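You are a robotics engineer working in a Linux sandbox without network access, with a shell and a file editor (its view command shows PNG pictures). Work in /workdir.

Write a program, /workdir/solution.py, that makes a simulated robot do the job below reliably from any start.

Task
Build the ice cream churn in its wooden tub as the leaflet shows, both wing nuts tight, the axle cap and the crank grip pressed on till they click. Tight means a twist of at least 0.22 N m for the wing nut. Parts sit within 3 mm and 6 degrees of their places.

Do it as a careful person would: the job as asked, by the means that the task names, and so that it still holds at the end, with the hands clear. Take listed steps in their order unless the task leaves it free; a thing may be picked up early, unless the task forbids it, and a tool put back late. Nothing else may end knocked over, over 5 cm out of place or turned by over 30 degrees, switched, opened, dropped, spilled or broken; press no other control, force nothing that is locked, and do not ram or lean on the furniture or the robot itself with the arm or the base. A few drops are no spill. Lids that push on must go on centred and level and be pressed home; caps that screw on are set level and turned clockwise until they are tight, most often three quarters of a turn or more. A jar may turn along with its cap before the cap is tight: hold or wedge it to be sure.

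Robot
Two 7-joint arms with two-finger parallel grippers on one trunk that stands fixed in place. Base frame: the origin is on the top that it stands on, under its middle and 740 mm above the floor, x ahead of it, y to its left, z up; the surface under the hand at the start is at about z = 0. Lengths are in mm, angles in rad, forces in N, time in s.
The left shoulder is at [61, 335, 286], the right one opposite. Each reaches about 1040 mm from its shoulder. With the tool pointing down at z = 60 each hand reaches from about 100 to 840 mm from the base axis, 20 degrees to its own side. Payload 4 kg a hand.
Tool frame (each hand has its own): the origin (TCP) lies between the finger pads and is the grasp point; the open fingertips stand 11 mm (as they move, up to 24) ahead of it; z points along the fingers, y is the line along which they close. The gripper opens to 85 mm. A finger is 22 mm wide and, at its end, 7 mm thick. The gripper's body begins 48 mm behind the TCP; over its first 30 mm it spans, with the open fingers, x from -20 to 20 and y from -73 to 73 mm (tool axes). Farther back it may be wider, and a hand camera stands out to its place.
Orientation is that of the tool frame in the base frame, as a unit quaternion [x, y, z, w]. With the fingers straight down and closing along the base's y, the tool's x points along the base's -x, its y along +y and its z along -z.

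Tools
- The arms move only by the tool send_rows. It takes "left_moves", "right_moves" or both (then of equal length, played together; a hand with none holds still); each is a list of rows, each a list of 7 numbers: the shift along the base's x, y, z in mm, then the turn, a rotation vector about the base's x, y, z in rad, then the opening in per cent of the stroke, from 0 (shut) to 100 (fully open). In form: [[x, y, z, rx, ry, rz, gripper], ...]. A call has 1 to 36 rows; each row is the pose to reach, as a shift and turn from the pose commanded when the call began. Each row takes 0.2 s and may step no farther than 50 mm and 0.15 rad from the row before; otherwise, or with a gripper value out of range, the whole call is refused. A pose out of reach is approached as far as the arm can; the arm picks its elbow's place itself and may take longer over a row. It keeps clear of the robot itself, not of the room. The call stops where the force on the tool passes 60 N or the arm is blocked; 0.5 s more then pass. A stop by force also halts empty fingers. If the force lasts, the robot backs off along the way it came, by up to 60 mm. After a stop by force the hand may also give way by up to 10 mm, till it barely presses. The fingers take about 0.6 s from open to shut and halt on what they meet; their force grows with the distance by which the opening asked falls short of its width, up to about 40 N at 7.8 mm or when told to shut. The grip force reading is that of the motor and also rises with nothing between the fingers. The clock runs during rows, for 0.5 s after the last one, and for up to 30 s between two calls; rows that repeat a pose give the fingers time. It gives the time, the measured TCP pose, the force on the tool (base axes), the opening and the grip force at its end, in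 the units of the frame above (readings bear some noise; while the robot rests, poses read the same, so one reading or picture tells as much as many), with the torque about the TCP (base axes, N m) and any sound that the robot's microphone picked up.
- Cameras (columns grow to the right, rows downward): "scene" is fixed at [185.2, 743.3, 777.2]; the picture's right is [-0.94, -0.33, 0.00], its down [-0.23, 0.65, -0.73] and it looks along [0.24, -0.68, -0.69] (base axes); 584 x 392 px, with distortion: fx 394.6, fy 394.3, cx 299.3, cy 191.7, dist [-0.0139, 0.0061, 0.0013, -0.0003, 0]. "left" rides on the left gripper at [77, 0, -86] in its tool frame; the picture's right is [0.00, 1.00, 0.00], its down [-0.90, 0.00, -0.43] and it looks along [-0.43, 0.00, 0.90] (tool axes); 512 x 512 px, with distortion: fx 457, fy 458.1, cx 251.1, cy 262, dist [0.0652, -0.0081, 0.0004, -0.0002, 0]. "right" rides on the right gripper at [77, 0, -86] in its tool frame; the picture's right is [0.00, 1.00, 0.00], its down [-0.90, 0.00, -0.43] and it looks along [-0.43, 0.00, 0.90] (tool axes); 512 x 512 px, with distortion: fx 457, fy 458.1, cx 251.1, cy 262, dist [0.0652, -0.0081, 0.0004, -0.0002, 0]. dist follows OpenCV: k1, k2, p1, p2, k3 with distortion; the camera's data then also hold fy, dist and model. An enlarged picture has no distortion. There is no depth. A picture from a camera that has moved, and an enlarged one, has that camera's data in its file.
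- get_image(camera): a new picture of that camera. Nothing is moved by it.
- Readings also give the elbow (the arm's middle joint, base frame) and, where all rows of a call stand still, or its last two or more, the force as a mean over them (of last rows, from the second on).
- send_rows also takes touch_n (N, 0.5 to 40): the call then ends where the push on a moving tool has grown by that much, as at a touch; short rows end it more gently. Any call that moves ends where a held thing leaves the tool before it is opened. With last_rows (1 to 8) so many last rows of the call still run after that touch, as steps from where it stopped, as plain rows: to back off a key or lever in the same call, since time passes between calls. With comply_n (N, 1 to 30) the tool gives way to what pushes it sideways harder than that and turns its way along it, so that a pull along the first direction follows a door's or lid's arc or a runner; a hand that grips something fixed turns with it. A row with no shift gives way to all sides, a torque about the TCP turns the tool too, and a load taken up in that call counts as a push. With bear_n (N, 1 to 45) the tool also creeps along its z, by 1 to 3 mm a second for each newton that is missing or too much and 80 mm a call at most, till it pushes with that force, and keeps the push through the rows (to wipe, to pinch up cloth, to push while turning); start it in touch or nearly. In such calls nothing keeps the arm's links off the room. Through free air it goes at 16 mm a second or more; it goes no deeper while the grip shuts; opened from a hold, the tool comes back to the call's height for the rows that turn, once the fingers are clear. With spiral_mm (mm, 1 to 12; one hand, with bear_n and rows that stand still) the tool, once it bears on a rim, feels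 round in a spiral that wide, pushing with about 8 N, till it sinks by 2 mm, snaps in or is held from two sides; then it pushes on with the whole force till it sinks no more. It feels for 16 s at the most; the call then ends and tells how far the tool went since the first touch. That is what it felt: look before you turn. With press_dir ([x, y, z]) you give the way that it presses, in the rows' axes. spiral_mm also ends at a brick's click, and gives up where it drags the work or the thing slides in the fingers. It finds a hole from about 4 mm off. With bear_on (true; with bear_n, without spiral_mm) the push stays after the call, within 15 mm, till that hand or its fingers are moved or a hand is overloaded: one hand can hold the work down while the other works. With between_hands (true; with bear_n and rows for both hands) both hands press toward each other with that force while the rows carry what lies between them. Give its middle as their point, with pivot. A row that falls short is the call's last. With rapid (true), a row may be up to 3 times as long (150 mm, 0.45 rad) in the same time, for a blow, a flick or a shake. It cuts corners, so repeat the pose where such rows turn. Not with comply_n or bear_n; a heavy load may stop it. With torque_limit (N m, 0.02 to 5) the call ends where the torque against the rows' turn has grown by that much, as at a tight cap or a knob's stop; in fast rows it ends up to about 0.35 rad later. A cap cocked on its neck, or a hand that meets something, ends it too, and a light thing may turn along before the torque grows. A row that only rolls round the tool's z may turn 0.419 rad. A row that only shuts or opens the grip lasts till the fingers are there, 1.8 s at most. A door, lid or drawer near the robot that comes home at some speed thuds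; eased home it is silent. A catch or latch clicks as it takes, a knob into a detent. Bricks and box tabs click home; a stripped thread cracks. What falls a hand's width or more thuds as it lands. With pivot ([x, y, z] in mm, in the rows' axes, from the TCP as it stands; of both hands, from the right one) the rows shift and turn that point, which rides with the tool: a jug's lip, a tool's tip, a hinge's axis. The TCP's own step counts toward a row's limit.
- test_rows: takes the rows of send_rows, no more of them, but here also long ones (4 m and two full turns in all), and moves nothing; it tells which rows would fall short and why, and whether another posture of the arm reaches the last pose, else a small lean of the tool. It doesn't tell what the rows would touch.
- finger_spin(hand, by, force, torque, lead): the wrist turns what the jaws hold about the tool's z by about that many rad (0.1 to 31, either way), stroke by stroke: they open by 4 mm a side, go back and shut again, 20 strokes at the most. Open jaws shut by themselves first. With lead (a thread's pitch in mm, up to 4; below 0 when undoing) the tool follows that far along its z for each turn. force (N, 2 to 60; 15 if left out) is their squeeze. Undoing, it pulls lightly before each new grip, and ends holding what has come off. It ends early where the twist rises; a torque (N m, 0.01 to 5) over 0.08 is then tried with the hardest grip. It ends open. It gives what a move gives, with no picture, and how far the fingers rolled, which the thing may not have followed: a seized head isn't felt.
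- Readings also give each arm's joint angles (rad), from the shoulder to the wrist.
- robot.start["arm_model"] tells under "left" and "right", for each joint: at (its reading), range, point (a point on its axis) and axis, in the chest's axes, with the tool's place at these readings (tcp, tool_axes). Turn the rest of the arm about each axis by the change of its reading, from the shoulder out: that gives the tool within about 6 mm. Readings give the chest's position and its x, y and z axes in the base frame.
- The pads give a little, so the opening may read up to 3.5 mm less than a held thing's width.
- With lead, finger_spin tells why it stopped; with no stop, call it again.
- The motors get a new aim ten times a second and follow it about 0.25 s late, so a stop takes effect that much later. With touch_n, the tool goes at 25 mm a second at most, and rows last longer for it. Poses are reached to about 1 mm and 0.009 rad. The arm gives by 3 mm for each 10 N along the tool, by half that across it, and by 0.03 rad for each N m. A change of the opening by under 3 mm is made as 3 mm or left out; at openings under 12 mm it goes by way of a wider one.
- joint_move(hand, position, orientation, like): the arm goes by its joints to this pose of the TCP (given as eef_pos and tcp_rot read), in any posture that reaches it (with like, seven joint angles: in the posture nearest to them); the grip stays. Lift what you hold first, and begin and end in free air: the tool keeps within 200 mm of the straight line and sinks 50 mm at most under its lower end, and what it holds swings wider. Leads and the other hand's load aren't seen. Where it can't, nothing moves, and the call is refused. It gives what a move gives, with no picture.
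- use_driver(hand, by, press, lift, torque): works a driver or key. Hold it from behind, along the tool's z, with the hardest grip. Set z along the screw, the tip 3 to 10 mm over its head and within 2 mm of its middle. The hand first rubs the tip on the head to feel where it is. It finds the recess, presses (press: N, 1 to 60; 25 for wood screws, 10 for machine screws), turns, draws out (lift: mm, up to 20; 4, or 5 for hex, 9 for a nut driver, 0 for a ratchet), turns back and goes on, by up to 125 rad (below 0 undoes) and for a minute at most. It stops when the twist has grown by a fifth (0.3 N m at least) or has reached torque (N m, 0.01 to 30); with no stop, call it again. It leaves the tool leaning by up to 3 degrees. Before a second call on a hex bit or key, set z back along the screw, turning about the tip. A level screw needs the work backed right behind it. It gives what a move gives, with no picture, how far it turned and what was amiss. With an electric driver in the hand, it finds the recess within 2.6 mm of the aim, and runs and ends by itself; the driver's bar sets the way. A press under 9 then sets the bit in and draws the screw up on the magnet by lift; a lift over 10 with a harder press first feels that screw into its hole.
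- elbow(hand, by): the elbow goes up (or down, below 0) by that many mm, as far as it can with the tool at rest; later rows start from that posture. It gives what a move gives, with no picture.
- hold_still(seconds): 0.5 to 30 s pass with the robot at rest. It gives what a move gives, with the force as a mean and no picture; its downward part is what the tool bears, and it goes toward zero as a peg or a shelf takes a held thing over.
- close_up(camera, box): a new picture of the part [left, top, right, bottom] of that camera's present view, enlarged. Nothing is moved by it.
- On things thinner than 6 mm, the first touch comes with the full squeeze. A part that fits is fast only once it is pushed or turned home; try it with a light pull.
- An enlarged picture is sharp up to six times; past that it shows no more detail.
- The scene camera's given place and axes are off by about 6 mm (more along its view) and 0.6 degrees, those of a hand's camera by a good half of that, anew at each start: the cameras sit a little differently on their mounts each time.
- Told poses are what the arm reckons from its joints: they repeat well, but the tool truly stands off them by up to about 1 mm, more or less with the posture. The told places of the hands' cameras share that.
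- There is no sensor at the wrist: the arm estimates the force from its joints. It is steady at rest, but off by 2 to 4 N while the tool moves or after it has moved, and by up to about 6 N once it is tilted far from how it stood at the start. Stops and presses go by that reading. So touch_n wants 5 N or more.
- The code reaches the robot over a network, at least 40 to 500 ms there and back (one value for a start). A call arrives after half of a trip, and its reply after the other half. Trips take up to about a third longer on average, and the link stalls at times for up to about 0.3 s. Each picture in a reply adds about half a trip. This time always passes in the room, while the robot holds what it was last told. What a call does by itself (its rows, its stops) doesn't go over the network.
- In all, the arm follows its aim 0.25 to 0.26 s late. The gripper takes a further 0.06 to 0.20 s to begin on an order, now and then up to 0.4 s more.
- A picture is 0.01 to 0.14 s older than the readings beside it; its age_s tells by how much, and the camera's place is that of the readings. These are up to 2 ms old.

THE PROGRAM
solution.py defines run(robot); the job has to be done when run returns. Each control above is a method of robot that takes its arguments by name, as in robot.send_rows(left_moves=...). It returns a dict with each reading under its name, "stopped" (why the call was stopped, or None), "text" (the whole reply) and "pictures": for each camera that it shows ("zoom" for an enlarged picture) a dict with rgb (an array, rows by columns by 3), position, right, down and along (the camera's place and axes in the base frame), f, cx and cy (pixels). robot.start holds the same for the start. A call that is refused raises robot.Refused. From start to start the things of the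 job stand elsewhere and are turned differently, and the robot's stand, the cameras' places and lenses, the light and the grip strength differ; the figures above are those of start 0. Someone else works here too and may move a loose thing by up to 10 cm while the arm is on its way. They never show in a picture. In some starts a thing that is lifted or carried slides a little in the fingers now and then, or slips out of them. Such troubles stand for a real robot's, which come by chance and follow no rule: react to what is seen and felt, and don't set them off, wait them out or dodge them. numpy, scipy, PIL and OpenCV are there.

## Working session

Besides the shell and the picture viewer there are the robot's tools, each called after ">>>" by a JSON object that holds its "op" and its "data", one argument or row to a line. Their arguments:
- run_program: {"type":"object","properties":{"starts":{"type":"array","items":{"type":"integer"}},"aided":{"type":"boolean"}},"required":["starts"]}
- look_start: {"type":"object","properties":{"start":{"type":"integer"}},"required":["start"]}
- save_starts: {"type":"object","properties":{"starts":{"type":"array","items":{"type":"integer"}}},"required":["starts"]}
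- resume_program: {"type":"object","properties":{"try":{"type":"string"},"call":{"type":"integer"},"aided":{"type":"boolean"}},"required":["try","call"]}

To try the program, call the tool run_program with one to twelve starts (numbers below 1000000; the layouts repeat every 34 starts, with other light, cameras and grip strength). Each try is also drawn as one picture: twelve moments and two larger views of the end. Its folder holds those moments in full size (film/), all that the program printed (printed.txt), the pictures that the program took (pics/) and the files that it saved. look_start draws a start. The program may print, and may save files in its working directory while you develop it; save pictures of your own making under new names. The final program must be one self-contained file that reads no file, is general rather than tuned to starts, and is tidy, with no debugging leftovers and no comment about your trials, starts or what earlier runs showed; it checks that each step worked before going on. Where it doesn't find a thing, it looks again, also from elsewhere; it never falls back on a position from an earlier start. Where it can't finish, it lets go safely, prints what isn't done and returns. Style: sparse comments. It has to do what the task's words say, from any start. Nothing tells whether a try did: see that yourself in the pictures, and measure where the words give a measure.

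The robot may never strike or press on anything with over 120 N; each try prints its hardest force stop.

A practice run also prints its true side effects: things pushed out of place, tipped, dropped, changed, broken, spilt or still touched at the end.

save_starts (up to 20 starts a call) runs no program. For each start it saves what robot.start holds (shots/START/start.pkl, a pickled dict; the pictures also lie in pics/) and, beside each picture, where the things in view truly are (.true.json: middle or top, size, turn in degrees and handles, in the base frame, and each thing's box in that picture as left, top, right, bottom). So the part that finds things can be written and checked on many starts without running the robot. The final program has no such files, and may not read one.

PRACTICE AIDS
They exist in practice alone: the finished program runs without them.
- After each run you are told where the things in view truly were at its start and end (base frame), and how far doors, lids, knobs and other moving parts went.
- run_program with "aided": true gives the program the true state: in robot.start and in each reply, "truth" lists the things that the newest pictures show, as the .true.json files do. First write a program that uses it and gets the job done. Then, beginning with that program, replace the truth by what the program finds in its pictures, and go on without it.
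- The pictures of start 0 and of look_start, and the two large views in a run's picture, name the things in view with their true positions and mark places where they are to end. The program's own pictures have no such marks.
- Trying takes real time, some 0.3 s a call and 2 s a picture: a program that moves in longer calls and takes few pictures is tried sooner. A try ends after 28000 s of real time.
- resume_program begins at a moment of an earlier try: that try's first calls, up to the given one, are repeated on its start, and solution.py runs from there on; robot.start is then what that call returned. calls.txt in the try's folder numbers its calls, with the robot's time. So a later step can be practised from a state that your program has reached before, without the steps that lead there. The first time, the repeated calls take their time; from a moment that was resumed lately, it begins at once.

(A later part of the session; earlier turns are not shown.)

View /tmp/m.png

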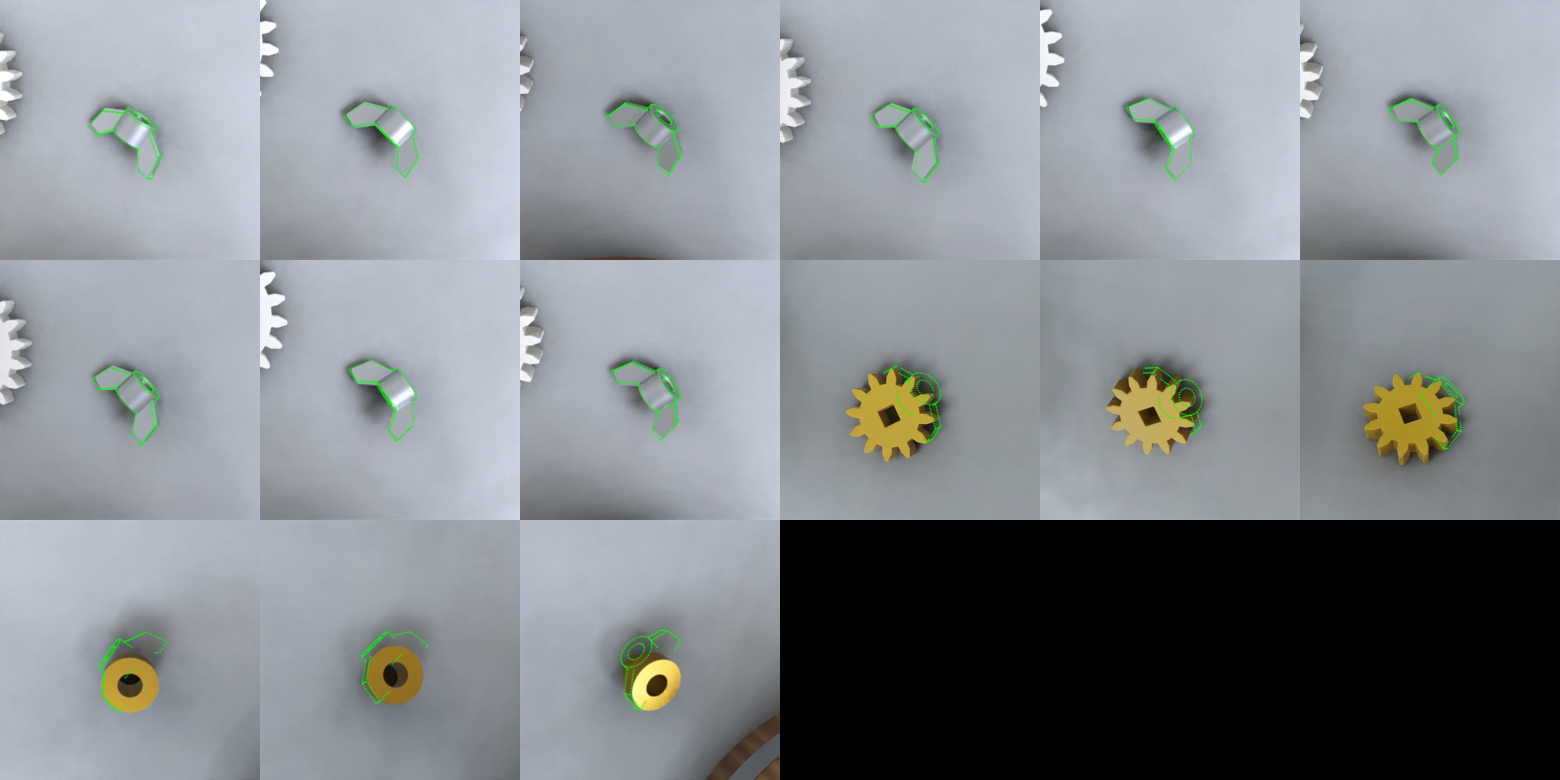

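```bash
cd /workdir; wc -l dev/p*.py; cat dev/p8_scout.py
```

```text
   154 dev/p1_base.py
   171 dev/p2_shape.py
   226 dev/p3_parts.py
   421 dev/p4_view.py
    55 dev/p5_arm.py
   313 dev/p6_rig.py
   273 dev/p7_plan.py
   266 dev/p8_scout.py
   617 dev/p9_job.py
  2496 total

# ---------------------------------------------------------------- finding things

FRONT = np.array([400.0, 0, 0])
NEAR_FIELDS = [(-250, 170), (-250, -140), (250, -140), (250, 170)]
FAR_FIELDS = [(0, -220), (-400, 0), (0, 220), (400, 0), (-420, 280), (-420, -280), (420, -280), (420, 280), (0, 0)]
BY_SIZE = (BRIDGE, CRANK, BLOCK, CAN, COVER, SMALL_GEAR, BUSH, GRIP, LARGE_GEAR, CAP, PADDLE, NUT)
Overview = collections.namedtuple("Overview", "hand tools views loose")


class Scout:
    """Finds the tub and the parts with the hands' cameras."""

    def __init__(self, rig):
        self.rig = rig
        self.tub, self.leaflet = Thing(TUB), Thing(LEAFLET)
        self.parts = [Thing(step.kind) for step in STEPS]
        self.tub.seat = np.eye(4)
        self.calibrated = set()
        self.memory = None
        rig.things = [self.tub, self.leaflet, *self.parts]

    def stand_at(self, hand, tool):
        """Takes a hand to where it is to look from, and opens empty fingers so that they hide less."""
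        self.rig.travel(hand, tool)
        if self.rig.opening[hand] < STROKE and not self.rig.held:
            self.rig.set_fingers(hand, STROKE)

    def look_from(self, hand, tool, around=None):
        self.stand_at(hand, tool)
        return self.rig.view(hand, around)

    def look_down(self, target, height, roll=0.0):
        """Takes a camera to where it sees the target from above, and tells whether it could."""
        rig = self.rig
        hands = [rig.hand] if rig.held else [rig.hand, other(rig.hand)]
        options = itertools.product((0, 0.15, 0.35, 0.55, 0.75), hands)
        for back, hand in sorted(options, key=lambda option: option[0] + 0.3 * (option[1] != rig.hand)):
            for aim in (FRONT, rig.arms[hand].root[:3, 3]):
                T = rig.vantage(hand, target + height * (Z + back * way(heading(aim - target))), target, roll)
                if rig.can_pass(hand, [T], 20):
                    self.stand_at(hand, T)
                    return True
        return False

    def find_tub(self):
        rig = self.rig
        for aside in (0, -150, 150):
            rig.travel(rig.hand, rig.vantage(rig.hand, FRONT + (0, 20, 700), FRONT + aside * Y))
            view = rig.view(rig.hand)
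            pixels = patches(view, TUB, TUB.tones, uncovered(view, [], rig.fixed[rig.hand]), 4)
            found = [locate(view, TUB, np.eye(4), view.on_plane(uv, TUB.blob[1]), 45) for uv in pixels]
            score, T = max(found, key=lambda f: f[0], default=(0, None))
            if score > 0.7 * TUB.clarity:
                self.tub.T = T
                return
        raise Trouble("the tub is not to be seen")

    def find_leaflet(self):
        """The leaflet stands behind the tub, before the wall; that tells the tub's back from its front."""
        rig = self.rig
        sides = sorted((self.tub.T, self.tub.T @ turn(Z * PI)), key=lambda T: -T[0, 1])
        for roll, T in itertools.product((0, 0.6), sides):
            look = rig.vantage(rig.hand, FRONT + (0, 20, 650), apply(T, (0, 390, 130)), roll)
            if rig.can_pass(rig.hand, [look], 20):
                rig.travel(rig.hand, look)
                rest = turn(Z * (yaw_of(T) - 0.35))
                score, found = search(rig.view(rig.hand), LEAFLET.shape, rest, 0.7, apply(T, (0, 385, 0)), 130)
                if score > 0.7 * LEAFLET.clarity:
                    self.tub.T, self.leaflet.T, rig.wall = T, found, T @ shift(y=500)
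                    return
        raise Trouble("the leaflet is not to be seen")

    def move_churn(self, change):
        for thing in self.rig.things:
            if thing.seat is not None:
                thing.T = change @ thing.T

    @property
    def anchor(self):
        """What shows best where the churn is."""
        return next((part for part in self.parts if part.kind is BRIDGE and part.seat is not None), self.tub)

    def track(self, view, least, turning=0.05):
        """Brings the churn's pose up to date if it shows clearly enough near where it was."""
        anchor = self.anchor
        others = self.rig.in_sight(anchor)
        T = refine([view], anchor.shape, anchor.T, (3, 3, 0, 0, 0, turning), 5.0, others)
        if seen := view.score(anchor.shape, T, others) > least * anchor.kind.clarity:
            self.move_churn(T @ inv(anchor.T))
        return seen

    def calibrate(self, hand):
        """Finds how the camera sits on its hand, from pictures of the tub."""
        rig, views, tools = self.rig, [], []
        if hand in self.calibrated:
            return
        centre = apply(self.tub.T, (0, 0, 80))
        outward = turn(Z * heading(centre - rig.arms[hand].root[:3, 3]))
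        for roll in sorted((-1.8, 0, 1.8), key=lambda roll: roll * rig.joints(hand)[6]):
            poses = (pose(centre) @ outward @ turn(Y * (PI - lean)) @ turn(Z * (PI + roll)) @ shift(40, 0, -270)
                     for lean in (0, 0.15, 0.3, 0.5, 0.7, -0.2))
            T = next((T for T in poses if rig.can_pass(hand, [T], 20)), None)
            if T is not None:
                rig.travel(hand, T)
                views.append(rig.view(hand))
                tools.append(rig.tool(hand))
        if len(views) < 2:
            raise Trouble("the tub can't be looked at")
        error, T = calibrate(views, tools, self.tub.T, rig.scenery(self.tub))
        rig.mount[hand] = rig.mount[hand] @ error
        self.move_churn(T @ inv(self.tub.T))
        self.calibrated.add(hand)

    def measure_tub(self):
        """Finds the churn again from above, after it may have moved."""
        rig, anchor = self.rig, self.anchor
        for least, roll in itertools.product((0.7, 0.55), (0, 1.2, -1.2)):
            if self.look_down(apply(self.tub.T, (0, 0, 100)), 360, roll):
                view, before, held = rig.view(rig.hand), anchor.T, rig.in_sight(*rig.things)
                found = search(view, anchor.shape, turn(-Z) @ before, 2, anchor.middle, 110, held)[1]
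                for guess in (before, found):
                    self.move_churn(guess @ inv(anchor.T))
                    if self.track(view, least):
                        return
                self.move_churn(before @ inv(anchor.T))
        raise Trouble("the tub is not to be seen")

    def confirm(self, part, poses):
        """The score and pose of a part in an enlarged picture, the best of these guesses at one place."""
        rig, kind = self.rig, part.kind
        points = np.concatenate([apply(T, kind.shape.sparse) for T in poses])
        view, others = rig.view(rig.hand, np.r_[points - 8, points + 8]), rig.scenery()
        radius = 8 if len(poses) > 1 else 5
        found = [locate(view, kind, T, apply(T, kind.shape.middle), radius, others, strict=True) for T in poses]
        score, T = max(((score + part.credit(T), T) for score, T in found), key=lambda f: f[0])
        return score * (1 if rig.room(part, T) > 0.5 else 0.6 * (part.last_seen is not None)), T

    def scan(self, parts):
        """Looks for these parts in the present view; one that was lost may rest in any way."""
        rig = self.rig
        view = rig.view(rig.hand)
        for part in sorted(parts, key=lambda part: BY_SIZE.index(part.kind)):
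            kind, others, lost, places = part.kind, rig.scenery(), part.last_seen is not None, []
            rests = kind.rests if lost or kind is GRIP else kind.rests[:1]
            heights = [min(kind.blob[1], 0.7 * apply(rest, kind.shape.sparse)[:, 2].max()) for rest in rests]
            radius = 4 + 0.15 * np.ptp(kind.shape.box, axis=0).max()
            free = uncovered(view, others, rig.fixed[rig.hand])
            looks = [kind.tones, kind.fallen] if lost and kind.fallen else [kind.tones]
            for uv in (uv for tones in looks for uv in patches(view, kind, tones, free, 8 if kind is NUT else 3)):
                found = [locate(view, kind, T, view.on_plane(uv, z), radius, others) for T, z in zip(rests, heights)]
                if found := [f for f in found if f[0] > 0.35 * kind.clarity]:
                    places.append((max(score for score, _ in found), [T for _, T in found]))
            places.sort(key=lambda place: -place[0])
            confirmed = [self.confirm(part, poses) for _, poses in places[:4]]
            score, T = max(confirmed, key=lambda f: f[0], default=(0, None))
            if lost and score > 0.5 * kind.clarity and self.examine(part, apply(T, kind.shape.middle)):
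                return
            if score > 0.78 * kind.clarity:
                part.place(T)

    def sweep(self, parts, fields):
        """Scans these fields of the table till all the parts are found, and tells whether they are."""
        for target, height, roll in fields:
            if self.look_down(target, height, roll):
                self.scan([part for part in parts if part.T is None])
            if all(part.T is not None for part in parts):
                return True
        return False

    def find(self, parts):
        fields = [(apply(self.tub.T, (*at, 0)), 560, 0) for at in NEAR_FIELDS]
        fields += [(apply(self.tub.T, (*at, 0)), 450, 0.8) for at in FAR_FIELDS + NEAR_FIELDS]
        if not self.sweep(parts, fields):
            raise NotFound("not found: " + ", ".join(part.name for part in parts if part.T is None))

    def outlooks(self, centre, distance, size=0):
        """A hand, and three tool poses from which it sees a thing of this size from different sides."""
        rig, points, choices = self.rig, np.maximum(centre + size * directions(24), (-np.inf, -np.inf, 1)), []
        for hand in (rig.hand, other(rig.hand)):
            inward, options, chosen = heading(rig.arms[hand].root[:3, 3] - centre), [], []
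            for lean, side in itertools.product((0.28, 0.55, 0.85), np.arange(12) * PI / 6):
                sight = unit(Z + lean * way(inward + side))
                T = rig.vantage(hand, centre + distance * sight, centre + 0.08 * distance * way(inward))
                if rig.can_pass(hand, [T], 20):
                    seen = rig.camera_at(hand, T).sees(points, rig.scenery()).mean() if size else 1
                    options.append((seen - 0.15 * lean, sight, T))
            while options and len(chosen) < 3:
                apart = [min([0.45] + [angle_between(option[1], known[1]) for known in chosen]) for option in options]
                k = np.argmax(np.add(apart, [option[0] for option in options]))
                chosen.append((options[k][0] + apart[k], *options.pop(k)[1:]))
            choices.append((sum(c[0] for c in chosen) + 0.4 * (hand == rig.hand), hand, [c[2] for c in chosen]))
        _, hand, tools = max(choices, key=lambda choice: choice[0])
        if not tools:
            raise Trouble("there is no room to look from")
        return hand, tools

    def overview(self):
        """Pictures of the churn as it is, against which a part will show that falls on it."""
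        hand, tools = self.outlooks(apply(self.tub.T, (0, 0, 110)), 400)
        loose = [(*p.middle, p.shape.extent + 25) for p in self.parts if p.seat is None and p.T is not None]
        return Overview(hand, tools, [self.look_from(hand, T) for T in tools], np.reshape(loose, (-1, 4)))

    def identify(self, part, views, centre, guesses):
        """Takes the pose that fits these pictures best, if it fits well, and tells whether it does."""
        kind, others = part.kind, self.rig.scenery()
        fits = fit_anyhow(views, kind, centre, guesses, others)
        _, score, T = max(fits, key=lambda fit: fit[0] * (1 + part.credit(fit[2]) / kind.clarity))
        if score + part.credit(T) > 0.65 * kind.clarity:
            part.place(T)
        return part.T is not None

    def examine(self, part, centre):
        """Looks from three sides for a part that may lie or lean in any way near a point on the table."""
        kind, extent, others = part.kind, part.shape.extent, self.rig.scenery()
        hand, tools = self.outlooks(centre, 240 + extent, extent / 2)
        views = [self.look_from(hand, T, centre + (1.2 * extent + 20) * directions(30)) for T in tools]
        guesses = [locate(view, kind, T, centre, 12 + extent / 3, others)[1] for view in views[:2] for T in kind.rests]
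        return self.identify(part, views, centre, guesses)

    def search_churn(self, part, guesses):
        """Looks for a part on, in or beside the churn, where it differs from the pictures that were kept of it."""
        (hand, tools, earlier, loose), extent = self.memory, part.shape.extent
        views = [self.look_from(hand, T) for T in tools]
        changes = [view.changes(old) for view, old in zip(views, earlier)]
        tub = [(TUB.shape, self.tub.T)]
        masks = [np.maximum(uncovered(view, [], loose), 1 - uncovered(view, tub, loose[:0])) * change
                 for view, change in zip(views, changes)]
        for centre in marked_places(views, masks, self.tub.T[:3, 3], 170, extent, self.rig.scenery()):
            if norm((centre - self.tub.T[:3, 3])[:2]) > max(90, centre[2] + 10):
                self.examine(part, centre)
            else:
                close = [self.look_from(hand, T, centre + (1.1 * extent + 12) * directions(30)) for T in tools]
                for near, view, change in zip(close, views, changes):
                    near.heed(view.as_seen_by(near, change, centre[2]))
                self.identify(part, close, centre, guesses)
            if part.T is not None:
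                return True
        return False

    def brightness_of_mouth(self, can, T):
        """A lying can has the same outline end for end, but only its mouth is dark."""
        rig, middle = self.rig, apply(T, 128 * Z)
        disc = apply(T, [(*p, 128) for r in (12, 24, 34) for p in circle(r)[::4]])
        for lean, side, hand in itertools.product((0.8, 0.55), (0, 0.5, -0.5), (rig.hand, other(rig.hand))):
            tool = rig.vantage(hand, middle + 320 * unit(Z + lean * way(heading(T[:3, 2]) + side)), middle)
            if rig.can_pass(hand, [tool], 20) and rig.camera_at(hand, tool).sees(disc, rig.scenery(can)).mean() > 0.6:
                view = self.look_from(hand, tool)
                return np.percentile(view.pick(view.tones["bright"], view.project(disc)[None]), 10)
        return -0.55

    def find_again(self, part, guesses):
        """Looks for a part round the place where it was lost, on the churn, and then over the whole table."""
        near = apply(part.last_seen, part.shape.middle) * (1, 1, 0)
        searches = [lambda: self.sweep([part], [(near, 380, 0), (near, 380, 1.5)]),
                    lambda: self.search_churn(part, guesses)]
        if not any(search() for search in searches[::1 if norm(near - self.tub.T[:3, 3]) > 150 else -1]):
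            self.find([part])
        if part.kind is CAN and abs(part.T[2, 2]) < 0.4:
            part.T = min((part.T, part.T @ about(64 * Z, X * PI)), key=lambda T: self.brightness_of_mouth(part, T))

    def survey(self):
        self.find_tub()
        self.find_leaflet()
        self.calibrate(self.rig.hand)
        self.find(self.parts)
```

```bash
cd /workdir; cat dev/p1_base.py dev/p2_shape.py dev/p3_parts.py
```

```text
"""Builds the ice cream churn in its tub, in the order of the leaflet.

Lengths are in mm and angles in rad; poses are 4 x 4 matrices.
"""
import collections
import contextlib
import copy
import functools
import itertools

import cv2
import numpy as np
from numpy.linalg import inv
from scipy.ndimage import gaussian_filter, median_filter
from scipy.spatial import ConvexHull, Delaunay, cKDTree
from scipy.spatial.distance import cdist
from scipy.spatial.transform import Rotation

PI = np.pi
X, Y, Z = np.eye(3)
HANDS = ("left", "right")


class Trouble(Exception):
    """A step did not work out."""


class Refused(Trouble):
    """The robot would not make a move."""


class Unclear(Trouble):
    """A picture does not show how a part sits in the fingers."""


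class Lost(Trouble):
    """A part has to be found again."""


class NotFound(Trouble):
    """A part shows nowhere."""


class Missed(Lost):
    """A part is not where it seemed to be."""


class Stuck(Lost):
    """No grasp can take a part from where it seems to be."""


# ---------------------------------------------------------------- geometry

def unit(v):
    v = np.asarray(v, float)
    return v / np.maximum(np.linalg.norm(v, axis=-1, keepdims=True), 1e-12)


def norm(v):
    return float(np.linalg.norm(v))


def wrap(angle, period=2 * PI):
    return (angle + period / 2) % period - period / 2


def pose(at=(0, 0, 0), rot=None):
    T = np.eye(4)
    T[:3, 3] = at
    if rot is not None:
        T[:3, :3] = rot
    return T


def shift(x=0.0, y=0.0, z=0.0):
    return pose((x, y, z))


def turn(vector):
    return pose(rot=cv2.Rodrigues(np.asarray(vector, float))[0])


def flat(x, y, yaw, z=0.0):
    return shift(x, y, z) @ turn(Z * yaw)


def about(point, vector):
    return pose(point) @ turn(vector) @ pose(-np.asarray(point))


def nudge(step):
    return pose(step[:3]) @ turn(step[3:])


def apply(T, points):
    return np.asarray(points, float) @ T[:3, :3].T + T[:3, 3]


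def rotvec(T):
    return Rotation.from_matrix(T[:3, :3]).as_rotvec()


def heading(v):
    return float(np.arctan2(v[1], v[0]))


def yaw_of(T):
    return heading(T[:3, 0])


def lean_of(T):
    return angle_between(T[:3, 2], Z)


def way(angle):
    return np.array([np.cos(angle), np.sin(angle), 0.0])


def angle_between(a, b):
    return float(np.arctan2(norm(np.cross(a, b)), np.dot(a, b)))


def swing(a, b):
    """The shortest turn that takes direction a to b, as a rotation vector."""
    return unit(np.cross(a, b)) * angle_between(a, b)


def directions(count):
    """Unit vectors that are spread evenly over all ways."""
    z = np.linspace(-1, 1, 2 * count + 1)[1::2]
    return np.array([np.sqrt(1 - h * h) * way(2.4 * k) + h * Z for k, h in enumerate(z)])


def circle(r, at=(0, 0), first=0.0, last=2 * PI):
    a = np.linspace(first, last, 49)
    return np.c_[at[0] + r * np.cos(a), at[1] + r * np.sin(a)]


def rectangle(width, depth, at=(0, 0)):
    return np.array([[1, -1], [1, 1], [-1, 1], [-1, -1]]) * (width / 2, depth / 2) + at


def spaced(path, step):
    """Evenly spaced points along a polyline, and its direction at each."""
    legs = np.diff(path, axis=0)
    ends = np.cumsum(np.linalg.norm(legs, axis=1))
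    count = max(16, int(ends[-1] / step / 4) * 4)
    along = (np.arange(count) + 0.5) * ends[-1] / count
    k = np.searchsorted(ends, along)
    return path[k + 1] - unit(legs[k]) * (ends[k] - along)[:, None], unit(legs[k])


def raised(points, z):
    return np.c_[points, np.full(len(points), z)]

# ---------------------------------------------------------------- shapes

class Raster:
    """A plane figure, slightly shrunk, for quick inside tests."""

    def __init__(self, outline, holes=(), cell=0.25):
        self.low, self.cell = outline.min(0) - 1.0, cell
        size = ((outline.max(0) + 1.0 - self.low) / cell).astype(int) + 1
        mask = np.zeros(size[::-1], np.uint8)
        for ring, value in [(outline, 1)] + [(h, 0) for h in holes]:
            cv2.fillPoly(mask, [np.round((ring - self.low) / cell).astype(np.int32)], value)
        self.mask = cv2.erode(mask, np.ones((3, 3), np.uint8)) > 0

    def holds(self, u, v):
        i = np.clip((u - self.low[0]) / self.cell + 0.5, 0, self.mask.shape[1] - 1).astype(int)
        j = np.clip((v - self.low[1]) / self.cell + 0.5, 0, self.mask.shape[0] - 1).astype(int)
        return self.mask[j, i]


class Shape:
    """The solids of a part and the edges that a camera can see of it.

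    An edge sample is a row: a point, the tangent there, and for a rounded edge the normals
    of its two faces, as such an edge shows only where just one of them is turned to the eye.
    """

    def __init__(self, step):
        self.step = step
        self.edges = np.zeros((0, 12))
        self.walls = np.zeros((0, 6))
        self.solids = []
        self.skin = np.zeros((0, 3))

    def outline(self, ring, z, frame=np.eye(4), between=np.zeros((2, 2))):
        """Adds an anticlockwise outline at height z; a rounded one lies between two (outward, upward) slopes."""
        p, t = spaced(np.r_[ring, ring[:1]], self.step)
        t = raised(t, 0) @ frame[:3, :3].T
        normals = [up * np.cross(t, frame[:3, 2]) - out * frame[:3, 2] for out, up in between]
        self.edges = np.r_[self.edges, np.hstack([apply(frame, raised(p, z)), t, *normals])]
        return self

    def line(self, a, b):
        a, b = np.array(a, float), np.array(b, float)
        count = max(2, int(norm(b - a) / self.step))
        p = a + np.outer((np.arange(count) + 0.5) / count, b - a)
        self.edges = np.r_[self.edges, np.c_[p, np.tile(unit(b - a), (count, 1)), 0 * p, 0 * p]]
        return self

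    def prism(self, ring, z0, z1, holes=(), faces="tb", frame=np.eye(4)):
        """Adds an upright prism, with the edges of its top, bottom or vertical corners."""
        raster, back = Raster(ring, holes), inv(frame)

        def solid(p):
            q = apply(back, p)
            return raster.holds(q[..., 0], q[..., 1]) & (q[..., 2] > z0 + 0.3) & (q[..., 2] < z1 - 0.3)

        self.solids.append(solid)
        rim = np.r_[ring, spaced(np.r_[ring, ring[:1]], 1.5 * self.step)[0]]
        skin = [raised(rim, z) for z in np.linspace(z0, z1, int((z1 - z0) / self.step / 1.5) + 2)]
        grid = np.mgrid[tuple(map(slice, ring.min(0), ring.max(0), [2 * self.step] * 2))].reshape(2, -1).T
        skin.append(raised(grid[raster.holds(*grid.T)], z1))
        self.skin = np.r_[self.skin, apply(frame, np.concatenate(skin))]
        for face, z in (("b", z0), ("t", z1)):
            if face in faces:
                for edge in (ring, *holes):
                    self.outline(edge, z, frame)
        if "v" in faces:
            for p in ring:
                self.line(apply(frame, [*p, z0]), apply(frame, [*p, z1]))
        return self

    def lathe(self, profile, rings=(), at=(0, 0), walls=None, soft=()):
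        """Adds a turned solid; its (r, z) profile runs up the outside and down the inside."""
        profile = np.array(profile, float)
        raster = Raster(np.where(profile * (1, 0) + (0, 1) > 0, profile, -1.0))
        self.solids.append(lambda p: raster.holds(np.hypot(p[..., 0] - at[0], p[..., 1] - at[1]), p[..., 2]))
        for r, z in np.r_[profile, spaced(profile, 1.5 * self.step)[0]]:
            self.skin = np.r_[self.skin, raised(spaced(circle(r + 0.01, at), 1.5 * self.step)[0], z)]
        for r, z in profile[list(rings)]:
            self.outline(circle(r, at), z)
        for k in soft:
            self.outline(circle(profile[k, 0], at), profile[k, 1], between=np.diff(profile[k - 1:k + 2], axis=0))
        for k, (a, b) in enumerate(zip(profile, profile[1:])):
            if b[1] - a[1] > 1.5 and a[0] > 0 and (walls is None or k in walls):
                count = max(1, round(norm(b - a) / self.step))
                for s in (np.arange(count) + 0.5) / count:
                    self.walls = np.r_[self.walls, [[*at, *(a + s * (b - a)), *unit(b - a)]]]
        return self

    def box(self):
        return np.array([self.skin.min(0), self.skin.max(0)])

    def tree(self):
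        return cKDTree(self.skin)

    def sparse(self):
        """A few points that are spread over the whole surface."""
        picked, apart = [], np.full(len(self.skin), np.inf)
        while apart.max() > 5 and len(picked) < 150:
            picked.append(self.skin[apart.argmax()])
            apart = np.minimum(apart, np.linalg.norm(self.skin - picked[-1], axis=1))
        return np.array(picked)

    def middle(self):
        return self.sparse.mean(0)

    def extent(self):
        return np.linalg.norm(self.sparse - self.middle, axis=1).max()

    def hull(self):
        return ConvexHull(self.skin - self.middle).equations

    def bottom(self, T):
        return (self.skin @ T[2, :3]).min() + T[2, 3]

    def grounded(self, T):
        """The same pose, raised or lowered till the shape touches the table."""
        return shift(z=-self.bottom(T)) @ T

    def settled(self, T):
        """The pose in which the shape comes to rest on the table when it is let go at T."""
        down = -T[2, :3]
        for _ in range(12):
            down = self.hull[np.argmin(self.hull[:, :3] @ down / self.hull[:, 3]), :3]
        return self.grounded(about(apply(T, self.middle), swing(T[:3, :3] @ down, -Z)) @ T)

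    def near(self, point, radius):
        """The same solids, with only the edges round a point."""
        piece = copy.copy(self)
        piece.edges = self.edges[np.linalg.norm(self.edges[:, :3] - point, axis=1) < radius]
        x, y, r, z = self.walls.T[:4]
        piece.walls = self.walls[np.hypot(np.hypot(x - point[0], y - point[1]) + r, z - point[2]) < radius]
        return piece

    def samples(self, eye):
        """All edge samples, with the contours of turned solids as seen from the eye."""
        x, y, r, z, dr, dz = self.walls.T
        dx, dy = eye[0] - x, eye[1] - y
        cos = (r + dr / dz * (eye[2] - z)) / np.maximum(np.hypot(dx, dy), 1e-6)
        facing = ((eye - self.edges[:, None, :3]) * self.edges[:, 6:].reshape(-1, 2, 3)).sum(2)
        rows = [self.edges[facing.prod(1) <= 0, :6]]
        for side in (1, -1):
            a = np.arctan2(dy, dx) + side * np.arccos(np.clip(cos, -1, 1))
            c, s = np.cos(a), np.sin(a)
            contour = np.c_[x + r * c, y + r * s, z, dr * c, dr * s, dz]
            rows.append(contour[abs(cos) < 0.9])
        return np.concatenate(rows)

    def hides(self, points, eye):
        """Which points have this shape between them and the eye."""
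        low, high = self.box
        ray = unit(eye - points) + 1e-9
        a, b = (low - points) / ray, (high - points) / ray
        near, far = np.maximum(np.minimum(a, b).max(1), 0.8), np.maximum(a, b).min(1)
        hit = np.flatnonzero(near < far)
        hidden = np.zeros(len(points), bool)
        if len(hit):
            count = int(np.clip((far - near)[hit].max() / 0.8, 2, 120))
            s = near[hit, None] + (far - near)[hit, None] * np.linspace(0, 1, count) ** 1.5
            p = points[hit, None] + ray[hit, None] * s[..., None]
            for solid in self.solids:
                hidden[hit] |= solid(p).any(1)
        return hidden


def cogs(teeth, root, tip, phase=0.0):
    tooth = np.array([(root, -2.0), (tip - 2.7, -2.0), (tip, -0.8), (tip, 0.8), (tip - 2.7, 2.0), (root, 2.0)])
    return np.concatenate([tooth @ turn(Z * 2 * PI * (k + phase) / teeth)[:2, :2].T for k in range(teeth)])


def rounded(width, depth, r):
    middles = rectangle(width - 2 * r, depth - 2 * r)
    return np.concatenate([circle(r, m, (k - 1) * PI / 2, k * PI / 2)[::12] for k, m in enumerate(middles)])


def make_block():
    s = Shape(2.5).prism(rounded(48, 22, 2.5), 0, 124, faces="b")
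    s.outline(rounded(47.4, 21.4, 2.5), 123.3, between=[(0, 1), (-1, 0)])
    for p in rectangle(46.8, 20.8):
        s.line((*p, 3), (*p, 122))
    return s.lathe([(0, 125), (7, 125), (7, 130.3), (6.3, 131), (0, 131)], rings=(2,))


def make_can():
    return Shape(3.0).lathe([(0, 0), (46, 0), (46, 128), (44.6, 128), (44.6, 4), (0, 4)], rings=(1, 2, 3, 4))


def make_paddle():
    s = Shape(2.0).prism(rectangle(7, 7), 161, 171, faces="tv")
    s.lathe([(0, 10), (5, 10), (5, 161), (0, 161)], rings=(2,))
    s.prism(rectangle(80, 6), 0, 7).prism(rectangle(5, 80), 0, 6)
    for side in (turn(Z * 0), turn(Z * PI)):
        s.prism(rectangle(5, 5, (37.5, 0)), 7, 104, faces="tv", frame=side)
        for z in (30, 62, 94):
            s.prism(rectangle(14.5, 2.2), 5, 35, faces="v", frame=side @ shift(z=z) @ turn(X * 0.62) @ turn(Y * PI / 2))
    return s


def make_cover():
    profile = [(41, 0), (44, 0), (44, 6), (49, 6), (49, 9), (14, 9), (14, 21), (6.1, 21), (6.1, 6), (41, 6)]
    return Shape(2.0).lathe(profile, rings=(3, 4, 5, 6, 7), walls=(5,))


def make_bridge():
    half = np.r_[circle(20, (48, 0), 0.927, PI - 0.927)[::8], circle(22, (0, 0), 0.814, PI - 0.814)[::6]]
    back = (half * (1, -1))[::-1]
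    ring = np.r_[circle(16, (112, 0), -PI / 2, PI / 2)[::2], half, circle(16, (-112, 0), PI / 2, 1.5 * PI)[::2], back]
    s = Shape(2.5).prism(ring, 0, 10, [circle(4.6, (112, 0)), circle(4.6, (-112, 0)), circle(8.3)])
    s.lathe([(0, 10), (11, 10), (11, 18), (0, 18)], rings=(2,), at=(48, 0))
    return s.lathe([(0, 18), (5, 18), (5, 50), (4, 51), (0, 51)], rings=(2, 3), at=(48, 0))


def make_nut():
    s = Shape(1.0).lathe([(4.2, 0), (8, 0), (8, 10.8), (4.2, 10.8)], rings=(0, 1, 2, 3))
    wing = np.array([(7, 2), (17, 8), (19, 18), (13, 18), (7, 10)], float)
    for side in (0, PI):
        s.prism(wing, -2, 2, faces="tbv", frame=turn(Z * side) @ turn(X * PI / 2))
    return s


def make_bush():
    return Shape(1.0).lathe([(5.4, 0), (7.8, 0), (7.8, 10), (12.5, 10), (12.5, 18), (5.4, 18)], rings=(0, 1, 3, 4, 5))


def make_small_gear():
    return Shape(1.2).prism(cogs(12, 14.2, 20.5), 0, 10, [rectangle(7.8, 7.8)])


def make_large_gear():
    s = Shape(1.5).prism(cogs(20, 26.2, 32.5, 0.5), 0, 10, [circle(5.6)])
    s.lathe([(5.6, 10), (15, 10), (15, 14), (5.6, 14)], rings=(2,))
    return s.prism(rectangle(18, 18), 14, 22, [circle(5.6)], "tv")


def make_crank():
    ring = np.r_[circle(10, (62, 0), -1.44, 1.44)[::2], circle(18, (0, 0), 1.44, 2 * PI - 1.44)[::2]]
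    s = Shape(1.5).prism(ring, 0, 8, [rectangle(19.1, 19.1)])
    return s.lathe([(0, 8), (4, 8), (4, 29), (3, 30), (0, 30)], rings=(3,), at=(62, 0))


def make_cap():
    profile = [(5, 0), (11, 0), (11, 12.5), (9, 15), (3, 16), (0, 16), (0, 12), (5, 12)]
    return Shape(1.0).lathe(profile, rings=(1,), soft=(2, 3))


def make_grip():
    profile = [(4.3, 0), (10.5, 0), (9.5, 10), (13.5, 29), (13.2, 32), (9, 39), (0, 40), (0, 22), (4.3, 22)]
    return Shape(1.2).lathe(profile, rings=(0, 1), soft=(3, 4, 5))


def make_tub():
    s = Shape(2.5)
    s.lathe([(0, 0), (90, 0), (94, 114), (84.2, 114), (82, 12), (0, 12)], rings=(2, 3), walls=())
    s.lathe([(51.3, 12), (51.3, 22.9), (48, 22.9), (47, 20.7), (47, 12)], rings=(1, 3), walls=())
    for side in (1, -1):
        at = (0, 65.8 * side)
        s.prism(rectangle(56.7, 29.3, at), 12, 75.2, [rectangle(50.2, 23.9, at)], "t")
        at = (112 * side, 0)
        s.prism(rectangle(32, 26, (108 * side, 0)), 108, 120, faces="")
        s.lathe([(0, 120), (9, 120), (9, 159.2), (8, 160), (0, 160)], rings=(2,), at=at)
        s.lathe([(0, 160), (4, 160), (4, 178.5), (3, 180.2), (0, 180.2)], rings=(3,), at=at, walls=(1,))
    return s


def make_leaflet():
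    board = shift(0, -97, 11) @ turn(X * PI / 3)
    s = Shape(8.0).prism(rectangle(420, 297, (0, 148.5)), -6, 0, faces="t", frame=board)
    return s.prism(rectangle(420, 193), 0, 4, faces="")


def make_finger():
    profile = np.array([(0, 0), (0, -70), (28, -70), (26, -45), (12, -20), (8, 0)], float)
    return Shape(4.0).prism(profile, -12, 12, faces="", frame=pose(rot=np.c_[Y, Z, X]))


def make_pads():
    """The edges of the wide open finger pads, in the tool's frame."""
    s = Shape(1.5)
    ends = np.array([[(-11.5, 43.15, -25.5), (-11.5, 43.15, 6.5)], [(-8, 42.35, 9.85), (8, 42.35, 9.85)],
                     [(11, 44.35, -25.5), (11, 44.35, 6.5)], [(11.6, 44.6, -26.95), (11.6, 49.6, -26.95)]])
    for a, b in (*ends, *ends * (1, -1, 1)):
        s.line(a, b)
    return s


class Kind:
    """A sort of part.

    period: the turn that maps it onto itself, 0 if it is round; guise: a turn that nearly does.
    clarity: how well its edges show in a close picture.
    blob: the width and the height of its patch in a picture from above.
    tones: its colour against the table, each with how far it may stray; fallen: the same on its side, if that differs.
    holds: pinches that can build it in; spare: pinches that can only move it about.
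    """

    def __init__(self, name, shape, period, clarity, blob, tones, holds=(), spare=(), guise=None, fallen=None):
        self.name, self.shape, self.period, self.clarity, self.blob = name, shape, period, clarity, blob
        self.tones, self.fallen, self.holds, self.spare = tones, fallen, list(holds), list(spare)
        self.turns = [turn(Z * a) for a in np.arange(0, 6.28, period or PI / 12)]
        self.guises = [turn(Z * a) for a in np.arange(guise, period - 0.01, guise)] if guise else []

    def rests(self):
        """The ways in which the part can lie on the table, upright first."""
        rests = [np.eye(4)]
        for down in [Z, *directions(200)]:
            T = self.shape.settled(turn(swing(down + 1e-6 * X, -Z)))
            if all(angle_between(T[2, :3], (known @ S)[2, :3]) > 0.2 for known in rests for S in self.turns):
                rests.append(T)
        return rests


# The middle of a pinch, the heading of its closing line, the width there, how far the fingertips go past it,
# the slope of the closing line, and how far the tool may tilt about it.
Pinch = collections.namedtuple("Pinch", "middle heading width depth slope steepest", defaults=[0.0, PI])


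def all_round(middle, width, depth, count=8):
    return [Pinch(middle, k * PI / count, width, depth) for k in range(count)]


def across_block(z):
    return [Pinch((0, 0, z), PI / 2, 22, 9), Pinch((0, 0, z), 0, 48, 9)]


GREY = dict(red=(0.01, 0.06), blue=(-0.02, 0.07))
RED = dict(red=(0.85, 0.25), blue=(-0.05, 0.15))
STEEL = dict(busy=(1, 0.4))
TUB = Kind("tub", make_tub(), PI, 0.75, (170, 70), dict(bright=(-0.6, 0.5), red=(0.19, 0.08), blue=(-0.23, 0.1)))
LEAFLET = Kind("leaflet", make_leaflet(), 2 * PI, 0.85, (300, 130), {})
BLOCK = Kind("freezer block", make_block(), PI, 0.75, (45, 85), dict(red=(-0.5, 0.2), blue=(0.3, 0.13)),
             holds=across_block(116), spare=[pinch for z in (85, 25, 100, 70, 55, 40) for pinch in across_block(z)])
CAN = Kind("cream can", make_can(), 0, 0.58, (90, 110), dict(bright=(-0.8, 0.45)), fallen=dict(shiny=(0.8, 0.45)),
           holds=[Pinch((44.6, 0, 116), 0, 4, 12, steepest=0.6)])
PADDLE = Kind("paddle", make_paddle(), PI, 0.55, (70, 60), STEEL, holds=all_round((0, 0, 148), 10, 13, 4),
              spare=all_round((0, 0, 125), 10, 9), guise=PI / 2)
COVER = Kind("cover", make_cover(), 0, 0.52, (95, 9), dict(bright=(0.03, 0.25), red=(-0.1, 0.04), blue=(0.03, 0.04)),
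             holds=[Pinch((0, 0, 16), 0, 28, 5.2)],
             spare=[Pinch((0, 0, 24), 0, 28, 8.5), Pinch((42.5, 0, -4), 0, 3, 5)])
BRIDGE = Kind("bridge", make_bridge(), 2 * PI, 0.82, (130, 10), RED, holds=[Pinch((0, 0, 5), PI / 2, 34, 3.0)],
              spare=all_round((48, 0, 38), 10, 12) + [Pinch((x, 0, 5), PI / 2, 34, 6) for x in (-85, 85)]
              + [Pinch((-24, 0, 5), PI / 2, 10, 6, PI / 2)], guise=PI)
NUT = Kind("wing nut", make_nut(), PI, 0.5, (22, 9), STEEL, holds=[Pinch((0, 0, 6), PI / 2 - 0.3, 16, 3.5)],
           spare=[Pinch((0, 0, 6), PI / 2 + k * 0.3, 16, 3.5) for k in (1, 0)]
           + [Pinch((0, 0, 15), k * 0.3, 38 - abs(k), 9) for k in (0, 1, -1)])
BUSH = Kind("bush", make_bush(), 0, 0.75, (25, 15), dict(red=(0.22, 0.12), blue=(-0.7, 0.3)),
            holds=[Pinch((0, 0, 14), 0, 25, 2.5)])
SMALL_GEAR = Kind("small gear", make_small_gear(), PI / 2, 0.55, (38, 9), dict(red=(0.21, 0.1), blue=(-0.9, 0.3)),
                  holds=[Pinch((0, 0, 5), k * PI / 12, 40, 3.3) for k in (1, 3, 5)], guise=PI / 6)
LARGE_GEAR = Kind("large gear", make_large_gear(), PI / 2, 0.55, (60, 11),
                  dict(bright=(0.35, 0.4), blue=(-0.08, 0.12), busy=(1, 0.5)), holds=[Pinch((0, 0, 18), 0, 18, 2.8)],
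                  spare=all_round((0, 0, 5), 64, 3.3, 10)[:5], guise=PI / 10)
CRANK = Kind("crank", make_crank(), 2 * PI, 0.82, (55, 8), RED, holds=[Pinch((0, 0, 4), PI / 2, 36, 2.4)],
             spare=all_round((62, 0, 21), 8, 9) + [Pinch((28, 0, 4), PI / 2, 8, 5, PI / 2)])
CAP = Kind("axle cap", make_cap(), 0, 0.7, (22, 12), dict(bright=(-0.95, 0.3)), holds=[Pinch((0, 0, 9), 0, 22, 5)])
GRIP = Kind("crank grip", make_grip(), 0, 0.78, (30, 14), dict(red=(0.19, 0.07), blue=(-0.33, 0.09)),
            holds=[Pinch((0, 0, 29), 0, 27, 9)])
FINGER, PADS = make_finger(), make_pads()


class Thing:
    """One part: its pose if that is known, its seat in the tub once it is built in, and where it was seen in error."""

    def __init__(self, kind):
        self.kind, self.shape, self.name = kind, kind.shape, kind.name
        self.T = self.seat = self.last_seen = None
        self.fast, self.mirages = False, []

    @property
    def middle(self):
        return apply(self.T, self.shape.middle)

    def place(self, T):
        """Notes where the part was seen; the small gear is the same either way up."""
        self.T = T @ about((0, 0, 5), X * PI) if self.kind is SMALL_GEAR and T[2, 2] < 0 else T

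    def forget(self):
        self.last_seen, self.T = self.T, None

    def credit(self, T):
        """A little for a pose that rests as the part last did, and a debit where it was seen so in error."""
        def rests_like(known):
            return known is not None and any(angle_between(T[2, :3], (known @ S)[2, :3]) < 0.3 for S in self.kind.turns)

        errors = sum(rests_like(M) and norm(apply(T - M, self.shape.middle)) < 15 for M in self.mirages)
        return 0.04 * rests_like(self.last_seen) - 0.1 * min(errors, 2)

    def surroundings(self, margin):
        points = apply(self.T, self.shape.sparse)
        return np.concatenate([points + margin * way(a) for a in np.arange(4) * PI / 2])
```

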